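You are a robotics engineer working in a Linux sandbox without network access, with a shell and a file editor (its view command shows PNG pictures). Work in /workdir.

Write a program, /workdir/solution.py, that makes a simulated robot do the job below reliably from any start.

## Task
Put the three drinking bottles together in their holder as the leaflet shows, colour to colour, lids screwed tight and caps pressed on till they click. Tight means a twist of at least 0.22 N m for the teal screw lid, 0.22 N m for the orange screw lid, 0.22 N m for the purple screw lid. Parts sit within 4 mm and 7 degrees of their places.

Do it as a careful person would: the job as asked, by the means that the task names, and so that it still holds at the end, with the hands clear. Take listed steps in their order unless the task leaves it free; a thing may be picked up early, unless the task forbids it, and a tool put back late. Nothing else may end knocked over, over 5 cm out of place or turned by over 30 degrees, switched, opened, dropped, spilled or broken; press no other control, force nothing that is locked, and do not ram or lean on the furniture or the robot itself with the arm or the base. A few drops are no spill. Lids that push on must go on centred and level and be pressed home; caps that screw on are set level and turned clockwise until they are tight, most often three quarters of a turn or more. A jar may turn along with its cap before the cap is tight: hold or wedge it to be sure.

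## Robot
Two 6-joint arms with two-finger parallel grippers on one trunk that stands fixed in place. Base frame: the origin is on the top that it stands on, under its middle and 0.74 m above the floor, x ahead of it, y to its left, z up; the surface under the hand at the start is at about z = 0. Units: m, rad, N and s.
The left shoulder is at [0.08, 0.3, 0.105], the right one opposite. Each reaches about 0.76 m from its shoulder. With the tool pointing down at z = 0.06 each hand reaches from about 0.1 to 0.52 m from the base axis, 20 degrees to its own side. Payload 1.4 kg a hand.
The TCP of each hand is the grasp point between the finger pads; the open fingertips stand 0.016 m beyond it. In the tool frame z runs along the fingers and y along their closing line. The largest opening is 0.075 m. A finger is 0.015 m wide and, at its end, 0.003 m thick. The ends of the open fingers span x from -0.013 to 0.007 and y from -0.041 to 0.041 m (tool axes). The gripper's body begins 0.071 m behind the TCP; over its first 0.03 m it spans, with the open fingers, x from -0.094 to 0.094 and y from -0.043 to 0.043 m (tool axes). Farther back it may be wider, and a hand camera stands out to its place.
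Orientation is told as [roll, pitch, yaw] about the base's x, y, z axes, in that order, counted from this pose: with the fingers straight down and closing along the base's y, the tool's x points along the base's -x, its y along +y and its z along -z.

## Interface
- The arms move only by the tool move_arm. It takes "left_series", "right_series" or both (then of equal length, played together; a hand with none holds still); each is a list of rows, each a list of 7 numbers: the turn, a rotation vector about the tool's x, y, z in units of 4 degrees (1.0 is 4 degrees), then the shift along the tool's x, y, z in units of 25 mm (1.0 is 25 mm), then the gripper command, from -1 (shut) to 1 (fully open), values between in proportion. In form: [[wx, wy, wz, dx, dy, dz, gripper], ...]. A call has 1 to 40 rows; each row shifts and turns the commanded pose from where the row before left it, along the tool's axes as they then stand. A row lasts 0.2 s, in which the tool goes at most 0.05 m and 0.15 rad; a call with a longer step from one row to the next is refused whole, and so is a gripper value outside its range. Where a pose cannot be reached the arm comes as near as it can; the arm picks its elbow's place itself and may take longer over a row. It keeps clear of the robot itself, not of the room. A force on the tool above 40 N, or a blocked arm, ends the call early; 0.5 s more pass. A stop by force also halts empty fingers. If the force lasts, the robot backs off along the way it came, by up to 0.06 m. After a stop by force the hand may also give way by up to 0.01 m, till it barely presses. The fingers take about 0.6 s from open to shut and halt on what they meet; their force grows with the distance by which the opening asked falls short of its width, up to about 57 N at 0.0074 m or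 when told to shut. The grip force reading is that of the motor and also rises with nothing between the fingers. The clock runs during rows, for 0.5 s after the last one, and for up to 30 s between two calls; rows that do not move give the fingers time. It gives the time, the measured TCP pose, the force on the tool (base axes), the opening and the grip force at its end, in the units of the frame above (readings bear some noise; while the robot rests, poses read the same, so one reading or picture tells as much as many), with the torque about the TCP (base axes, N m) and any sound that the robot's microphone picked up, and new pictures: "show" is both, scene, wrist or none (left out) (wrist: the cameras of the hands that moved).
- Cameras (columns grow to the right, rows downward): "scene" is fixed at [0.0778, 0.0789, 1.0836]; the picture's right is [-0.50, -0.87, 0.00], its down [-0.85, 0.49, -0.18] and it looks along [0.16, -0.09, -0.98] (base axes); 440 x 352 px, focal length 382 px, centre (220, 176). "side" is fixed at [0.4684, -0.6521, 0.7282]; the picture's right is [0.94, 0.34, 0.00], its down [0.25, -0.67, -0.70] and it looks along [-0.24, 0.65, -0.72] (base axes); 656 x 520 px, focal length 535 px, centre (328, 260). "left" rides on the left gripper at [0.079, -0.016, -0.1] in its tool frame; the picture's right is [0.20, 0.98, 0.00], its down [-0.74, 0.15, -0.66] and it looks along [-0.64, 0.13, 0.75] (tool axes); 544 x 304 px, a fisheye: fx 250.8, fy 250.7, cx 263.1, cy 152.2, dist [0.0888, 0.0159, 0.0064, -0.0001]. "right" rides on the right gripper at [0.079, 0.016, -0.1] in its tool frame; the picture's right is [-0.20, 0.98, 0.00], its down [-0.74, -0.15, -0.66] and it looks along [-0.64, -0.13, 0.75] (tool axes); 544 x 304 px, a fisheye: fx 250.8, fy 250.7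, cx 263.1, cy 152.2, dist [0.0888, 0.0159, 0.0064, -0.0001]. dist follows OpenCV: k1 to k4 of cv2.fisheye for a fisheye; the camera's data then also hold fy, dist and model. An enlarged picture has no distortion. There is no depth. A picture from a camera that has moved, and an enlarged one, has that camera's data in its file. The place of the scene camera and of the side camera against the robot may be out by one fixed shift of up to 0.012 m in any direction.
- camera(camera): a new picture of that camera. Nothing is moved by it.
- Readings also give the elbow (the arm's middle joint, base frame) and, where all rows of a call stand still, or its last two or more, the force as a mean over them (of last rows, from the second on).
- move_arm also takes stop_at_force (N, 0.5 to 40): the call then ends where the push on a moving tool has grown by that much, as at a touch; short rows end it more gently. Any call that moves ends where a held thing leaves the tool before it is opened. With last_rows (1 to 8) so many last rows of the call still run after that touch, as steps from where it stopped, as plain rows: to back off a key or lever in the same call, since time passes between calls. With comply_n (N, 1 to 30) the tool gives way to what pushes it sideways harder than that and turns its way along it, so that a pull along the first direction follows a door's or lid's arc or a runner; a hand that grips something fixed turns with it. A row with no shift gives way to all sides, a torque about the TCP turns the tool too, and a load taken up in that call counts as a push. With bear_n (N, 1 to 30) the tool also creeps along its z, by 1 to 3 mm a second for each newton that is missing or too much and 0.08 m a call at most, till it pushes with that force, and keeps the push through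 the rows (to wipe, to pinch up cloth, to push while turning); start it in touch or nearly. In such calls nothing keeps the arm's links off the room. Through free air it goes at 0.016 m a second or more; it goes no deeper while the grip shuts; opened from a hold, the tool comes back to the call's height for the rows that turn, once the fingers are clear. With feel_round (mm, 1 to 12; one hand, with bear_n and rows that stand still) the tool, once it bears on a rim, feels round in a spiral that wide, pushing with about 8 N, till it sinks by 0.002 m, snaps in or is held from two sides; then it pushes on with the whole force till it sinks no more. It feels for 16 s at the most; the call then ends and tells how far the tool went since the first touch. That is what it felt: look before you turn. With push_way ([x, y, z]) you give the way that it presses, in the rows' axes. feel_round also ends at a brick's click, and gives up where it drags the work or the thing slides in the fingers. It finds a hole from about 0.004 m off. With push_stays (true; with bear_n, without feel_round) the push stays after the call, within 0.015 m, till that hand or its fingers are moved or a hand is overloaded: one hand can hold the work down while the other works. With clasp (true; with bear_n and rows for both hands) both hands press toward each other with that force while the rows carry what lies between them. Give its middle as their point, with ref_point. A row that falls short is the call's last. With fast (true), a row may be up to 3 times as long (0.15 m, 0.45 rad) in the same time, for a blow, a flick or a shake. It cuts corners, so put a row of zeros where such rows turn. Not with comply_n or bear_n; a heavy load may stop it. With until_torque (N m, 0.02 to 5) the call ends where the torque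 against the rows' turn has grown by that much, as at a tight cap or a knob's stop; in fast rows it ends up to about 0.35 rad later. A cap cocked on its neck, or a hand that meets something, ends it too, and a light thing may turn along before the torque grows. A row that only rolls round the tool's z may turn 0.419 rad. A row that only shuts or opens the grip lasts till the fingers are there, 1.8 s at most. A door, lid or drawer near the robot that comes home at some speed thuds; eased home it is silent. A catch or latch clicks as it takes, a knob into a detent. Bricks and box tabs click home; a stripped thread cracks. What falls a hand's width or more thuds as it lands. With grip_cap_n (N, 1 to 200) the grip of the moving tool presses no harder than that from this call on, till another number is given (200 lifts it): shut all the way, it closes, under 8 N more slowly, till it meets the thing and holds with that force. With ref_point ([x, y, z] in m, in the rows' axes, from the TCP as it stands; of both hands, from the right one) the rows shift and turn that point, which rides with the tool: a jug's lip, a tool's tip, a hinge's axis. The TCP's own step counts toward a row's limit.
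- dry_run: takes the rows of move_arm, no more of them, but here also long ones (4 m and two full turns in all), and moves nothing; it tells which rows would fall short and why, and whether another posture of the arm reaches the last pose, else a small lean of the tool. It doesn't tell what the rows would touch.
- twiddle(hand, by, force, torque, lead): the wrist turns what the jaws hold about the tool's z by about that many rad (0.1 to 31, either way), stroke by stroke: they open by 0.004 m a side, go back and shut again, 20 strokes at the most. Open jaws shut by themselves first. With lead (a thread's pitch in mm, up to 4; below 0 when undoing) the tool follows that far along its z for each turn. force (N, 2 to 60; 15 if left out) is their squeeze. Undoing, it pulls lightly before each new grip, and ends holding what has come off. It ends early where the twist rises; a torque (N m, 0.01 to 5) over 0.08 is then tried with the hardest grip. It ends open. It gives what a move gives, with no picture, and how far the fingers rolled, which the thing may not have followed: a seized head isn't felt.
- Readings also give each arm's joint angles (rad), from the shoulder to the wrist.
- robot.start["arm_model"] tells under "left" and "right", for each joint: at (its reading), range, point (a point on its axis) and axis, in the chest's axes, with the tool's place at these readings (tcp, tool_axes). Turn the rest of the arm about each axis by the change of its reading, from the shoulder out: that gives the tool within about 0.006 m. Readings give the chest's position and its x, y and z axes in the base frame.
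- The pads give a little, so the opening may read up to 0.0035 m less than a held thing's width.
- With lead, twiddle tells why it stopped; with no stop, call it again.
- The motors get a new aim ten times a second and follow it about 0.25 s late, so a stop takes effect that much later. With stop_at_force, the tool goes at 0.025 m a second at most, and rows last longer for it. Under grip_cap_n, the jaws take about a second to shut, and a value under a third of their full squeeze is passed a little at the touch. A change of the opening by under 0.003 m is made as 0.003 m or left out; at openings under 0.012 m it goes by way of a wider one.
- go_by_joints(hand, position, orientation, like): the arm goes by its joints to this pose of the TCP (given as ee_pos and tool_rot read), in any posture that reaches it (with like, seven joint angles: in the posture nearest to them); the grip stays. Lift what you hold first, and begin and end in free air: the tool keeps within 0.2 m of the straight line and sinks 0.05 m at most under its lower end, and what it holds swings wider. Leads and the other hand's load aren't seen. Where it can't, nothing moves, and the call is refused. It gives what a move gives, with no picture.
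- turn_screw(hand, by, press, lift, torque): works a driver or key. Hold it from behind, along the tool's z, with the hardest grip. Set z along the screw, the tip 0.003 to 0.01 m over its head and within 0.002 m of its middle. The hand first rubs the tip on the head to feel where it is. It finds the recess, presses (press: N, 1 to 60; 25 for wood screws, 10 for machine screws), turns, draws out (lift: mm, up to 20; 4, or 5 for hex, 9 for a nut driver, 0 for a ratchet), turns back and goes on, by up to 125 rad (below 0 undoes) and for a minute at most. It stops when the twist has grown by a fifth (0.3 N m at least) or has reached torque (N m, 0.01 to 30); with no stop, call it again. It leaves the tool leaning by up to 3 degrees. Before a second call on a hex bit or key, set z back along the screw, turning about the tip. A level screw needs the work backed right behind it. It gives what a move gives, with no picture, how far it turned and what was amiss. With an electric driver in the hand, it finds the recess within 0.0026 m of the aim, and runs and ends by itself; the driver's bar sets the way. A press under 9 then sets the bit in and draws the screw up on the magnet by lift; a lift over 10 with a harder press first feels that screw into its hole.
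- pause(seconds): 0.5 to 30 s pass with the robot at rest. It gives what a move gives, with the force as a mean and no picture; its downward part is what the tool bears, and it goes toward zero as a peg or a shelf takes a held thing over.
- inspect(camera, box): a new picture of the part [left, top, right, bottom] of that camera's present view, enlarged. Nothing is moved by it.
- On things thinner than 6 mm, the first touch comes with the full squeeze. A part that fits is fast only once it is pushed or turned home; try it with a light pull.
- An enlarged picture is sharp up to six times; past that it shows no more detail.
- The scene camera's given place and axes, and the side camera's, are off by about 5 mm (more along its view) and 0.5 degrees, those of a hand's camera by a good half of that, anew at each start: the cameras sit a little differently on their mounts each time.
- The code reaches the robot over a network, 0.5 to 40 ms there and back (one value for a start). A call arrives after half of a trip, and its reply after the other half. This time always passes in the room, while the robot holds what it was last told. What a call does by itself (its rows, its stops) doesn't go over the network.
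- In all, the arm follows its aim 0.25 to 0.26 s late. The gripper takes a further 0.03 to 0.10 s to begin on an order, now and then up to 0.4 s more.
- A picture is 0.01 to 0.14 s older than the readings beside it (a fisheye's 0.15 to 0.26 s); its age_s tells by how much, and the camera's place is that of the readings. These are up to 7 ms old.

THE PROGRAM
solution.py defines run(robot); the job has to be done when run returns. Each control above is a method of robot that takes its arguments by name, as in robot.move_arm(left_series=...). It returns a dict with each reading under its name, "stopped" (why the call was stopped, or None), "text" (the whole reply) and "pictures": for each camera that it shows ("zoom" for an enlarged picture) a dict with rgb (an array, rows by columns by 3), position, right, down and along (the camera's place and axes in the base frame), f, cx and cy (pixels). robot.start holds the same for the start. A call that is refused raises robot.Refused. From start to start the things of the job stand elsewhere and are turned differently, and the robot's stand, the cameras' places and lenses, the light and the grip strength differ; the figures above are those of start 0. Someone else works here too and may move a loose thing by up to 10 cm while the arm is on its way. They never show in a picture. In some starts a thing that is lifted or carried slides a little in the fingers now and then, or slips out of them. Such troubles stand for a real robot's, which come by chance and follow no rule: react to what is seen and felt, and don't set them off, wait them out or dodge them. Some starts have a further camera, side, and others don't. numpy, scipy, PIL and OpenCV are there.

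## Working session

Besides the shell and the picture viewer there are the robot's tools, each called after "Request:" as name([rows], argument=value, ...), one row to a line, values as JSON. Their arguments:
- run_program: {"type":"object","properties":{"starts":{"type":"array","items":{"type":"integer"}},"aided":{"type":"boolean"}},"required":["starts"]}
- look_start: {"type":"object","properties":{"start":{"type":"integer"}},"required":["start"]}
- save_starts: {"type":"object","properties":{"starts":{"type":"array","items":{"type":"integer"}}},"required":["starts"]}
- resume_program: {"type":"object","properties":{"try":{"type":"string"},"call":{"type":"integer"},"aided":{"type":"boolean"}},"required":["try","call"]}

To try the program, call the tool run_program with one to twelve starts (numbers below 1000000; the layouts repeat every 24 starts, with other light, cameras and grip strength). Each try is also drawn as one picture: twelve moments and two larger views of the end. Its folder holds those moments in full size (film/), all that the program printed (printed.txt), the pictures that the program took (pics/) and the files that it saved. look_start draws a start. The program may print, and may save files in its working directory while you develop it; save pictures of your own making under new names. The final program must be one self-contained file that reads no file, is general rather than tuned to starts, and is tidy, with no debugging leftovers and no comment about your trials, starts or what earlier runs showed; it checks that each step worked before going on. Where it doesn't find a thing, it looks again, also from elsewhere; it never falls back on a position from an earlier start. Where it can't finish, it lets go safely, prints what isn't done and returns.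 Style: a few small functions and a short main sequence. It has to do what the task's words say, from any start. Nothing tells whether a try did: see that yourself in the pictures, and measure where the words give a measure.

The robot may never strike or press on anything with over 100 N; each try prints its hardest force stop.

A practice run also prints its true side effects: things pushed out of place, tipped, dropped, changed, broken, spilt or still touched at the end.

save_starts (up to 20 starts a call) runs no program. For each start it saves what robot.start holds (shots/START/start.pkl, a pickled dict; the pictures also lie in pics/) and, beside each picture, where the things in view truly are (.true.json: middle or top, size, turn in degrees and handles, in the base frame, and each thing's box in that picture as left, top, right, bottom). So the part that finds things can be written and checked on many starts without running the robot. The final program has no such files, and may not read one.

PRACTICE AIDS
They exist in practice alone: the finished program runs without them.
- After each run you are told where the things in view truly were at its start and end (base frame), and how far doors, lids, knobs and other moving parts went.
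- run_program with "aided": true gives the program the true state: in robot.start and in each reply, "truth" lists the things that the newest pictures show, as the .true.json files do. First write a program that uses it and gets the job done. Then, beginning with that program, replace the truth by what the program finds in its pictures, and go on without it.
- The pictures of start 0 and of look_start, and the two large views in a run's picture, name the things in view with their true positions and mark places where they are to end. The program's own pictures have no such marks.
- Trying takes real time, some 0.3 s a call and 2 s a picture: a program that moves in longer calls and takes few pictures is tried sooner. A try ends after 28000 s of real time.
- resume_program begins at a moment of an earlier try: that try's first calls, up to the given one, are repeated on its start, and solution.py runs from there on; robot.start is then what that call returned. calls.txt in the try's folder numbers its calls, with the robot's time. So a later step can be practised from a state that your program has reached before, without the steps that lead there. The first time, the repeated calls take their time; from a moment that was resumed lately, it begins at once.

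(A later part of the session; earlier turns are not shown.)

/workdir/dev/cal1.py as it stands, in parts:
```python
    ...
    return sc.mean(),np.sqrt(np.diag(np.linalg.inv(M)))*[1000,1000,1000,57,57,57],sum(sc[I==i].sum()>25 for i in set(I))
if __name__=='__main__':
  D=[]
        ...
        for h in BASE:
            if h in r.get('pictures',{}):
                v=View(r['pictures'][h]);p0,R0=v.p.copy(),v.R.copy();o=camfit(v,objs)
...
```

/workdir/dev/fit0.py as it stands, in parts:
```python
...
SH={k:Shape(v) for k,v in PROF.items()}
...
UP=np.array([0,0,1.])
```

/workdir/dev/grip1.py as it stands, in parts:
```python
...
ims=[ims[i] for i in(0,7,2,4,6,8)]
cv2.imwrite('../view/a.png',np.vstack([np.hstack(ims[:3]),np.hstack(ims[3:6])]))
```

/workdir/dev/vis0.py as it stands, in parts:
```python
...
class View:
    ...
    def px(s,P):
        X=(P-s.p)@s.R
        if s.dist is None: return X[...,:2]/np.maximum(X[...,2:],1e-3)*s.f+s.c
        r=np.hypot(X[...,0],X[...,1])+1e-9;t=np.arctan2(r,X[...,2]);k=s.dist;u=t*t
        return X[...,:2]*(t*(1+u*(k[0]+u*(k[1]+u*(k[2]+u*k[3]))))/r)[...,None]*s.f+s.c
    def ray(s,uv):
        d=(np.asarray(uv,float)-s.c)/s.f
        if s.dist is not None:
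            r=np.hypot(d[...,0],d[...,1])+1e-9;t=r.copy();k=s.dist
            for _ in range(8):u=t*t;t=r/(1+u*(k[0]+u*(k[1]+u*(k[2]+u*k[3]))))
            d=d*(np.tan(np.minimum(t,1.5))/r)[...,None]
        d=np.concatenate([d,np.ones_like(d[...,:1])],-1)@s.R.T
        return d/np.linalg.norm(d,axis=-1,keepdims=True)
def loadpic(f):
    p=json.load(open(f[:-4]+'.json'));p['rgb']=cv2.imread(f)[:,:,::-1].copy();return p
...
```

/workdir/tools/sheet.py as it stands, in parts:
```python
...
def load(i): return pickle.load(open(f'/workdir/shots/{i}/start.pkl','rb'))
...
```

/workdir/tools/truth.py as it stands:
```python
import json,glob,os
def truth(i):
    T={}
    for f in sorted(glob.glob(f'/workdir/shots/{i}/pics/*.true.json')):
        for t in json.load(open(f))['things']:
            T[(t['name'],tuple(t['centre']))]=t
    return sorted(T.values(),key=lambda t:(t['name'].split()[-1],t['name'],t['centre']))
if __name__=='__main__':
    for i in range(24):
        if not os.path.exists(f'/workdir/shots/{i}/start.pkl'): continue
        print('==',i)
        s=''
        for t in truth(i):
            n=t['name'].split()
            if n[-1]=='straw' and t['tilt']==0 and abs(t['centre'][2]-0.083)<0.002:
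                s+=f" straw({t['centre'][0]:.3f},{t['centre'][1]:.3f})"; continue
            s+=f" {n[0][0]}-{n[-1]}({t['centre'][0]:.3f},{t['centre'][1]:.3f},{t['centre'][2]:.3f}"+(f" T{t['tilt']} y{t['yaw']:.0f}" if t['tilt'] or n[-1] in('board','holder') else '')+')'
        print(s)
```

View /workdir/view/a.png

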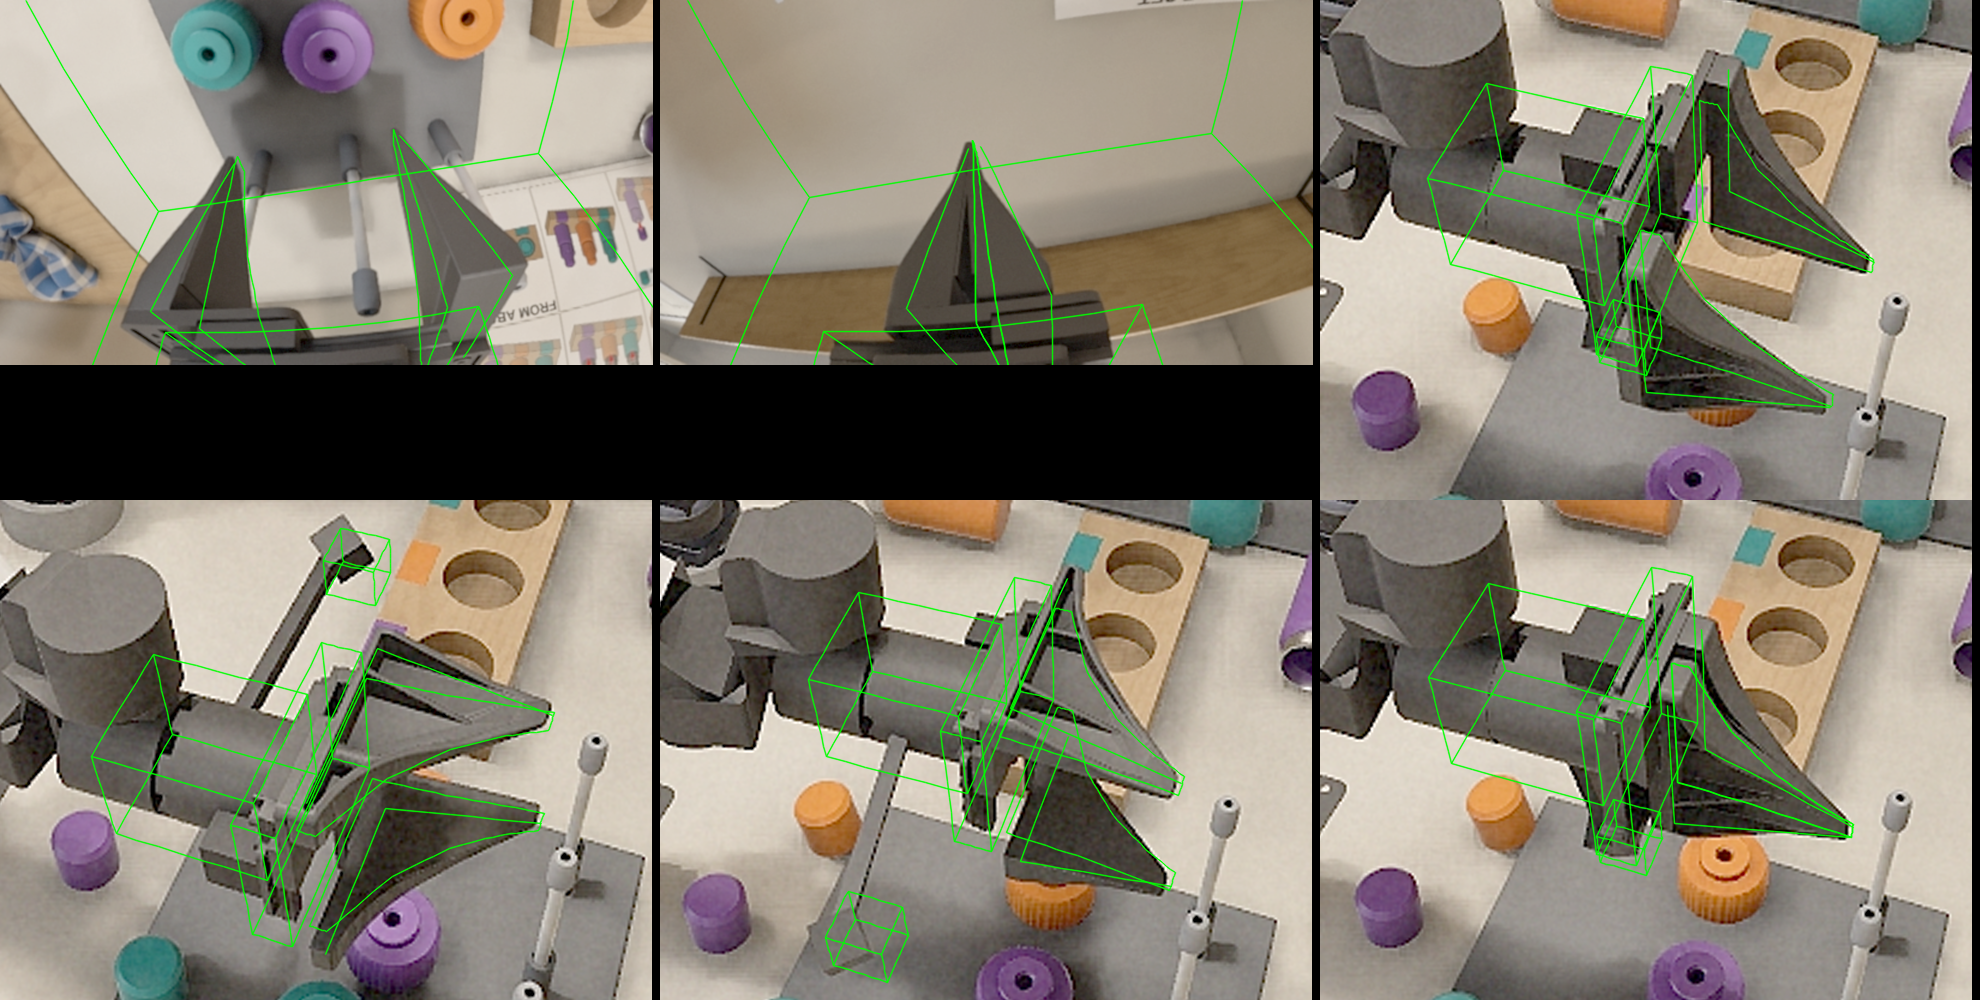

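```bash
cd /workdir/dev; cat > room1.py <<'E'
from fit0 import *
import sys; sys.path.insert(0,'../tools')
from truth import truth
from cal1 import camfit
def holder(i):
    T=truth(i)
    for t in T:
        if 'holder' in t['name']: return np.array(t['centre'][:2]+[0])
    y=np.mean([t['centre'][1] for t in T if 'straw' in t['name'] and 'white' in t['name']]);x=np.mean([t['centre'][0] for t in T if 'white straw' in t['name']])
    return np.array([.34 if x>.43 else .29,round((y+.34-.008)/.05)*.05+.008,0])
def views(i):
    s=pickle.load(open(f'/workdir/shots/{i}/start.pkl','rb'));T=truth(i)
    objs=[(SH[t['name'].split()[-1]],np.array(t['centre'])-UP*t['size'][2]/2) for t in T if t.get('tilt',1)==0 and t['name'].split()[-1] in SH]
    out=[]
    for c in('scene','side'):
        v=View(s['pictures'][c]);out.append(v)
    return out
def hit(v,uv,z): d=v.ray(np.array(uv,float));return v.p+d*(z-v.p[2])/d[2]
if __name__=='__main__':
    v,_=views(9);H=holder(9);print(H)
    a,b=hit(v,(163,104),0),hit(v,(294,104),0);print(a-H,b-H)
    for z in(.2,.22,.24,.26): print(z,hit(v,(148,16),z)-H,hit(v,(312,16),z)-H)
    print('wall',hit(v,(30,44),0)-H,hit(v,(390,49),0)-H,'front',hit(v,(390,289),0),hit(v,(20,287),0),'pole',hit(v,(241,277),.03))
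    def box(x0,x1,y0,y1,z0,z1):
        c=np.array([[x,y,z] for x in(x0,x1) for y in(y0,y1) for z in(z0,z1)])
        return [(c[i],c[j]) for i in range(8) for j in range(i) if bin(i^j).count('1')==1]
    ims=[]
    for i,k in((21,1),(7,0),(19,0),(16,1),(5,1),(4,0),(2,1),(13,1),(6,0)):
        v=views(i)[k];H=holder(i);sc=1.48 if k==0 else 1
        im=cv2.resize(v.rgb[:,:,::-1],None,fx=sc,fy=sc)
        c=np.array([[.205,.212,0],[.205,-.212,0],[.37,-.212,.23],[.37,.212,.23]])
        L=[(c[j],c[j-1]) for j in range(4)]+box(-.052,.052,-.135,.135,0,.034)+[(np.array([.405,.67,0]),np.array([.405,-.55,0])),(np.array([.405,.67,0]),np.array([-.4,.67,0])),(np.array([.2,.67,.55]),np.array([.2,-.55,.55]))]
        L=[(a+H,b+H) for a,b in L]+[(np.array([0,0,.05]),np.array([-.2,0,.6]))]
        for a,b in L: cv2.polylines(im,[((v.px(np.linspace(a,b,8))+.5)*sc).astype(np.int32)],False,(0,255,0),1,cv2.LINE_AA)
        cv2.putText(im,str(i),(5,25),0,.8,(0,255,255),2)
        ims.append(cv2.copyMakeBorder(im,0,522-im.shape[0],0,660-im.shape[1],0))
    cv2.imwrite('../view/a.png',np.vstack([np.hstack(ims[k:k+3]) for k in(0,3,6)]))
E
python3 room1.py
```

```text
[0.34  0.158 0.   ]
[0.2106 0.1086 0.    ] [ 0.2145 -0.3263  0.    ]
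0.2 [0.4011 0.1218 0.2   ] [ 0.4052 -0.3348  0.2   ]
0.22 [0.3897 0.1173 0.22  ] [ 0.3937 -0.3292  0.22  ]
0.24 [0.3783 0.1128 0.24  ] [ 0.3822 -0.3237  0.24  ]
0.26 [0.3669 0.1083 0.26  ] [ 0.3707 -0.3181  0.26  ]
wall [0.4132 0.5616 0.    ] [ 0.4065 -0.6513  0.    ] front [-0.0426 -0.4675  0.    ] [-0.0469  0.7073  0.    ] pole [-0.0033  0.0075  0.03  ]
```

View /workdir/view/a.png

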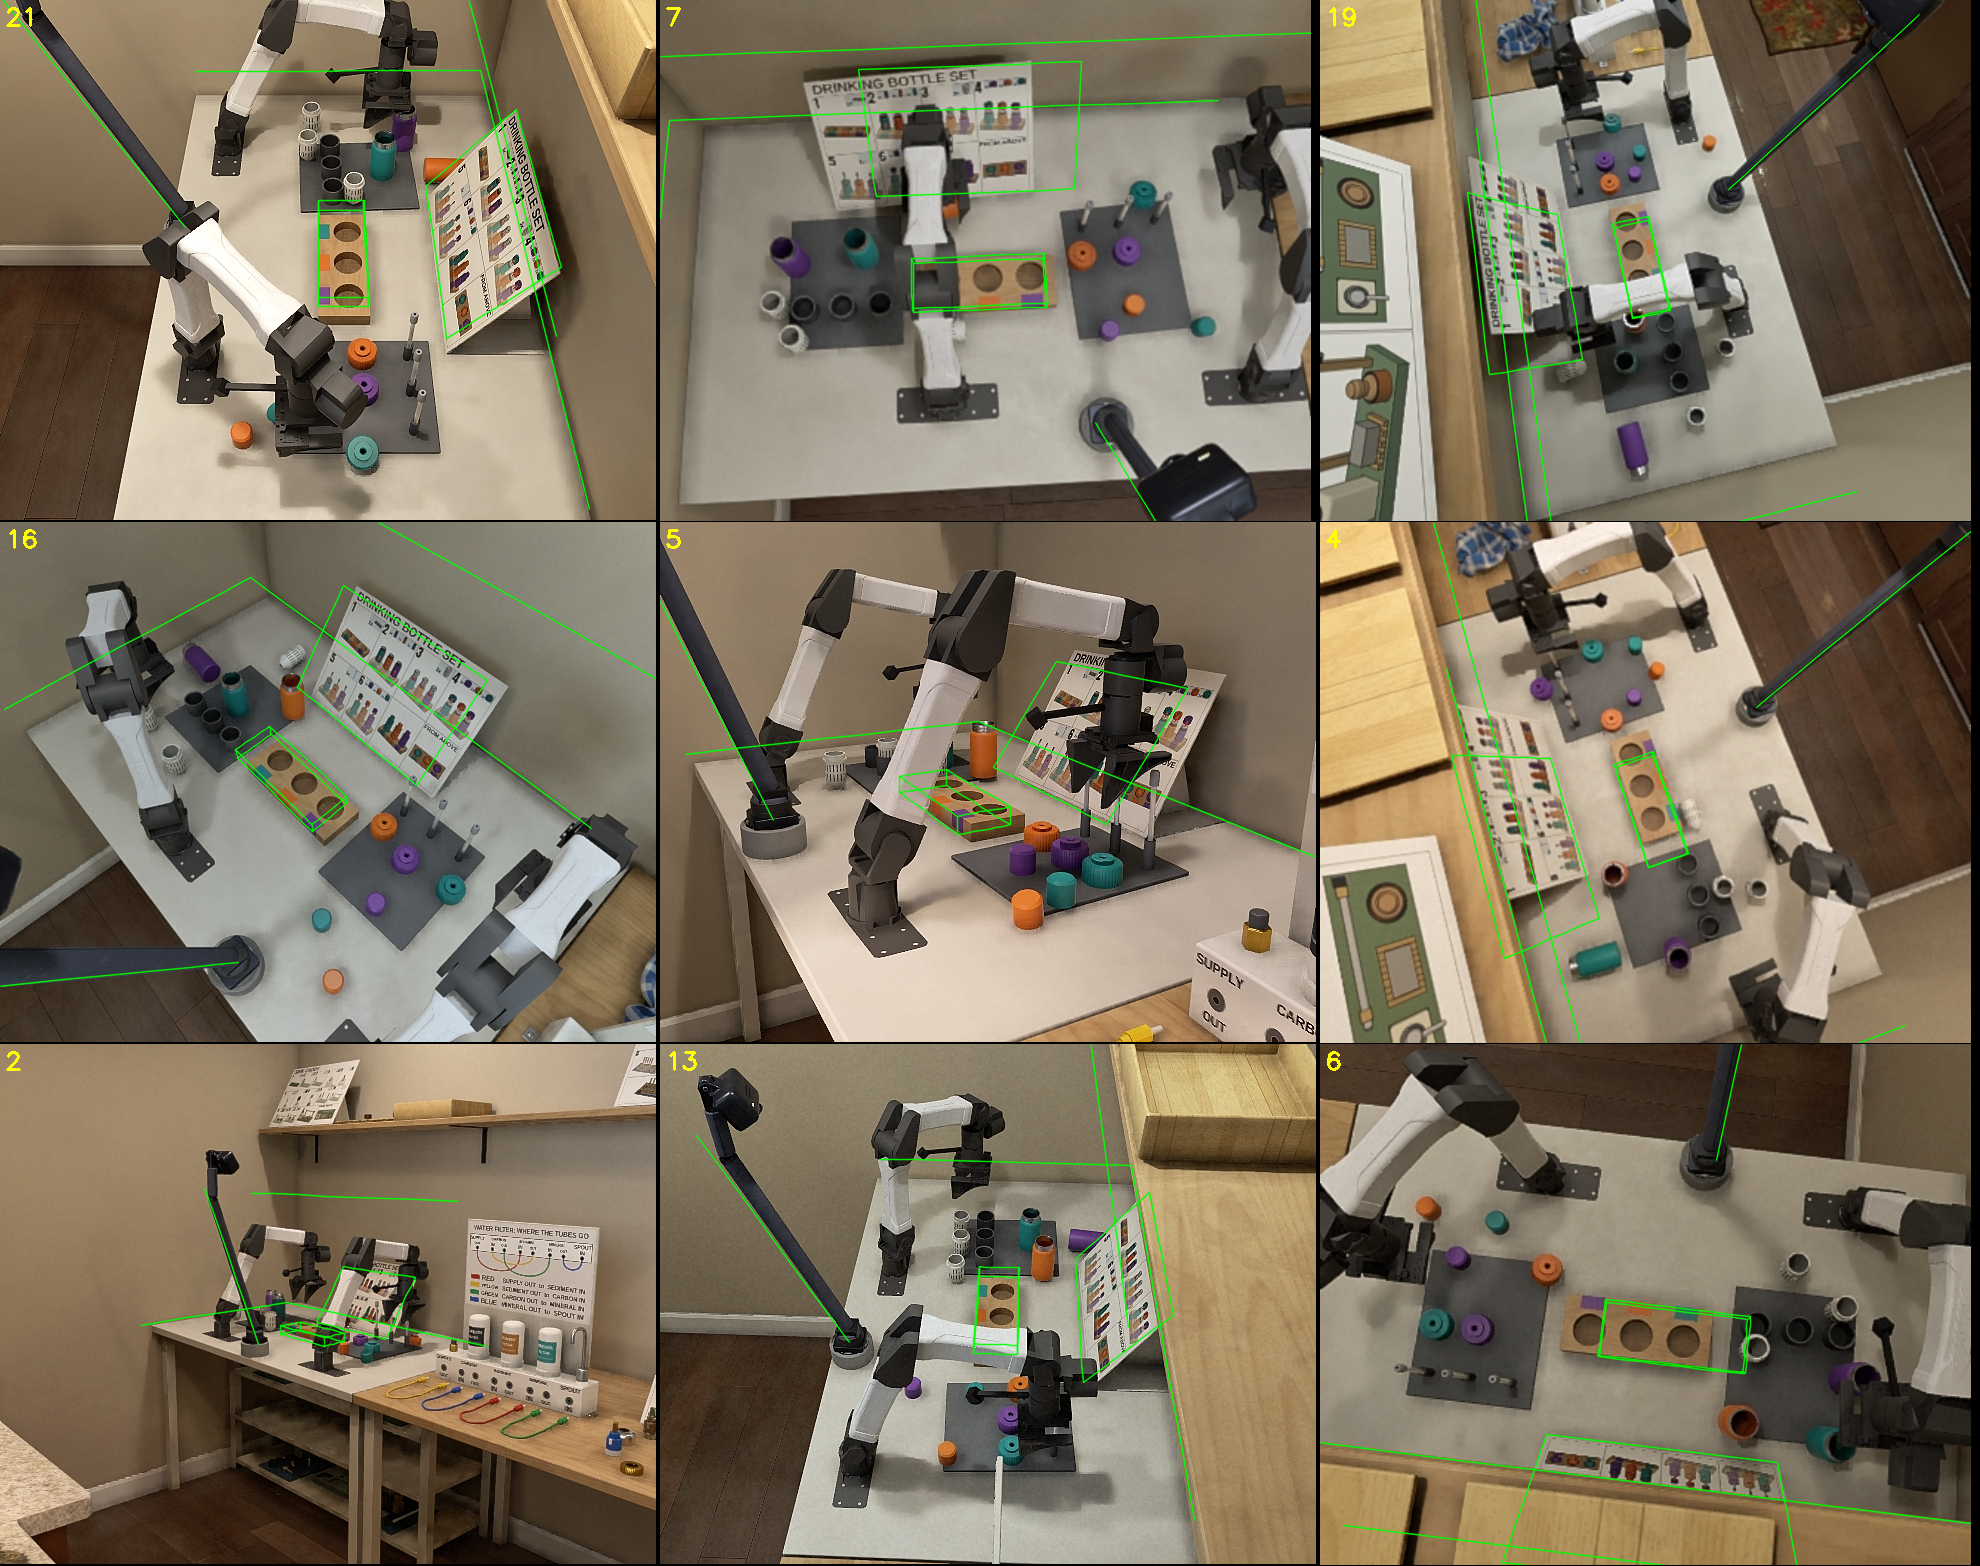

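```bash
cd /workdir/dev; sed -i 's/y+.34-.008/y+.29-.008/' room1.py; cat > room2.py <<'E'
from room1 import *
from scipy.optimize import least_squares
v=View(loadpic('/workdir/runs/003_start9/pics/005_zoom.png'))
im=cv2.resize(v.rgb[:,:,::-1],None,fx=2,fy=2,interpolation=cv2.INTER_CUBIC)
# holder, rectified at its top face
z=View(loadpic('/workdir/runs/007_start10/pics/023_zoom.png'))
g=np.stack(np.meshgrid(np.arange(.5,0.18,-.0004),np.arange(.32,0,-.0004),indexing='ij'),-1)
u=z.px(np.dstack([g,np.full(g.shape[:2],.034)])).astype(np.float32)
h=cv2.remap(z.rgb[:,:,::-1].copy(),u[...,0],u[...,1],cv2.INTER_CUBIC)
cv2.imwrite('../view/a.png',np.hstack([im,h[:704]]))
E
python3 room2.py
```

```text
(no output)
```

View /workdir/view/a.png

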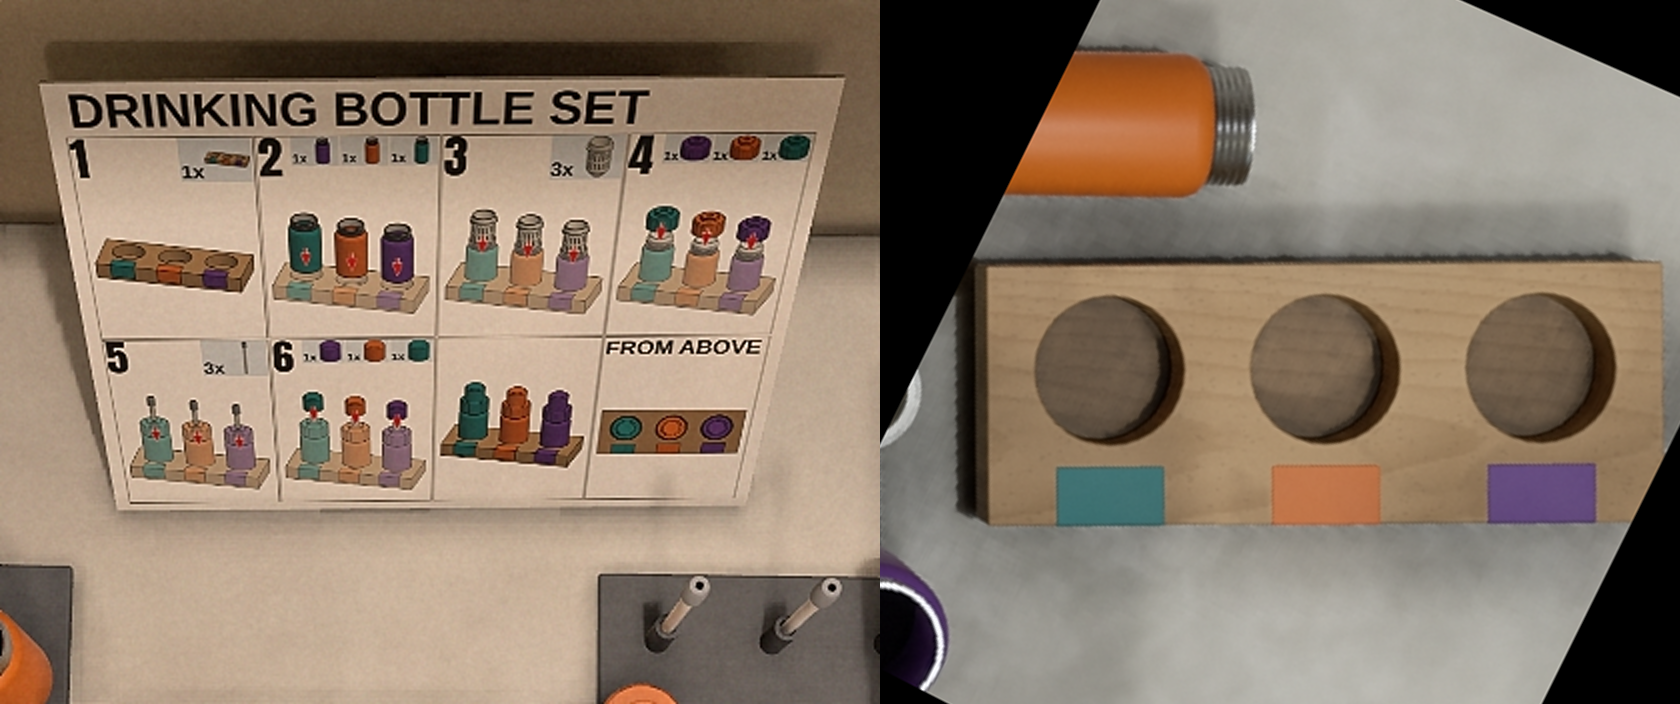

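```bash
cd /workdir; ls; ls dev tools runs; wc -l dev/*.py; cat dev/base.py dev/kin.py
```

```text
dev
pics
runs
shots
solution.py
start0
tools
view
dev:
__pycache__
base.py
cal.pkl
cal1.py
cal2.py
e1.py
e2.py
e3.py
fit0.py
grip1.py
kin.py
kin0.py
prof1.py
prof2.py
room1.py
room2.py
vis0.py

runs:
003_start9
004_start0
005_start0
006_start0
006_start23
006_start3
006_start8
007_start10

tools:
mont.py
sheet.py
truth.py
   40 dev/base.py
   47 dev/cal1.py
   38 dev/cal2.py
   24 dev/e1.py
   36 dev/e2.py
   27 dev/e3.py
  107 dev/fit0.py
   36 dev/grip1.py
   36 dev/kin.py
   29 dev/kin0.py
   23 dev/prof1.py
   54 dev/prof2.py
   37 dev/room1.py
   10 dev/room2.py
   31 dev/vis0.py
  575 total
import numpy as np, cv2, time, pickle, os
from scipy.spatial.transform import Rotation as Rot
np.set_printoptions(precision=4,suppress=True,linewidth=200)
DOWN=np.diag([-1.,1,-1])
def rv(v): return Rot.from_rotvec(v).as_matrix()
def vr(R): return Rot.from_matrix(R).as_rotvec()
def rpy2R(a): return Rot.from_euler('xyz',a).as_matrix()@DOWN
def R2rpy(R): return Rot.from_matrix(R@DOWN).as_euler('xyz')
class Rec:
    def __init__(s,robot):
        s.r=robot; s.start=robot.start; s.log=[('start',{},robot.start,0)]; s.Refused=robot.Refused; s.last=dict(robot.start)
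    def __getattr__(s,n):
        def f(**k):
            t=time.time(); r=getattr(s.r,n)(**k); s.log.append((n,k,r,time.time()-t))
            if 'clock' in r: s.last.update(r)
            return r
        return f
    def save(s): pickle.dump(s.log,open('log.pkl','wb'))
def meas(r,h): return np.array(r[h+'_ee_pos']),rpy2R(r[h+'_tool_rot'])
def rows(p0,R0,p1,R1,g,step=0.03,turn=0.12):
    w=vr(R0.T@R1); n=max(1,int(np.ceil(max(np.linalg.norm(p1-p0)/step,np.linalg.norm(w)/turn))))
    out=[];R=R0
    for i in range(n):
        out.append([*(w/n/np.radians(4)),*(R.T@(p1-p0)/n/0.025),g]); R=R@rv(w/n)
    return [[float(x) for x in r] for r in out]
class Arm:
    def __init__(s,robot,h):
        s.r=robot;s.h=h;s.p,s.R=meas(robot.start,h);s.g=1
    def go(s,p=None,R=None,g=None,still=0,step=0.03,quiet=False,**k):
        p=s.p if p is None else np.array(p,float);R=s.R if R is None else R
        if g is not None:s.g=g
        rr=rows(s.p,s.R,p,R,s.g,step)+[[0,0,0,0,0,0,s.g]]*still
        while rr:
            r=s.r.move_arm(**{s.h+'_series':rr[:40]},**k); rr=rr[40:]
        s.p,s.R=p,R
        mp,mR=meas(r,s.h)
        if not quiet: print(s.h,'t',r['clock'],'cmd',p,'err',(mp-p)*1000,np.degrees(vr(mR@R.T)).round(2),'F',r[s.h+'_wrist_force'],'w',r[s.h+'_grip_width'],r['stopped'],round(s.r.log[-1][3],2))
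        return r
def pitchyaw(pitch,yaw,roll=0):
    return rv([0,0,np.radians(yaw)])@rv([0,-np.radians(pitch),0])@DOWN@rv([0,0,np.radians(roll)])
from base import *
def Ry(a): return rv([0,a,0])
def Rz(a): return rv([0,0,a])
def Rx(a): return rv([a,0,0])
BASE={'left':np.array([.06,.3,.105]),'right':np.array([.06,-.3,.105])}
L1,L2,OFF,L3=.264,.2523,.2402,.074
TIP=np.array([.044,0,.1663])
LO=np.array([-2.5,-1.536,.035,-1.536,-1.536,-2.059]);HI=np.array([2.5,2.059,3.054,1.536,1.536,2.059])
def getq(r,h):
    q=r[h+'_joint angles'];s=1 if h=='left' else -1
    return np.array([-s*q[0],q[1],q[3],q[4],-s*(q[5]-np.pi/2),-s*q[6]])
def fk(h,q):
    R=Rz(q[0]);p=BASE[h]+R@[.02,0,0]+R@Ry(q[1])@[0,0,L1]+R@Ry(q[1]+q[2]-OFF)@[0,0,L2]
    R=R@Ry(q[1]+q[2]+q[3]);p=p+R@[0,0,L3];R=R@Rx(q[4])@Rz(q[5])
    return p+R@TIP,R
def ik(h,p,R,m=0.04):
    W=p-R@TIP-BASE[h];a=np.arctan2(W[1],W[0]);M=Rz(-a)@R
    b=-np.arcsin(M[1,2]);th=np.arctan2(M[0,2],M[2,2])%(2*np.pi);c=np.arctan2(M[1,0],M[1,1])
    x=np.hypot(W[0],W[1])-.02-L3*np.sin(th);z=W[2]-L3*np.cos(th)
    k=(x*x+z*z-L1*L1-L2*L2)/(2*L1*L2)
    if abs(k)>.99: return None
    e=np.arccos(k);q1=np.arctan2(x,z)-np.arctan2(L2*np.sin(e),L1+L2*k)
    q=np.array([a,q1,e+OFF,th-q1-e-OFF,b,c])
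    return q if np.all(q>LO+m) and np.all(q<HI-m) else None
CAMP={'left':np.array([.079,-.016,-.1]),'right':np.array([.079,.016,-.1])}
def jrows(h,p0,R0,qs,g,step=.04,turn=.14):
    out=[]
    for qa,qb in zip(qs[:-1],qs[1:]):
        n=1
        while True:
            P=[fk(h,qa+(qb-qa)*i/n) for i in range(n+1)]
            if all(np.linalg.norm(a[0]-b[0])<step and np.linalg.norm(vr(a[1].T@b[1]))<turn for a,b in zip(P[:-1],P[1:])): break
            n+=1
        for p,R in P[1:]:
            out+=rows(p0,R0,p,R,g,step*1.2,turn*1.06);p0,R0=p,R
    return out
```

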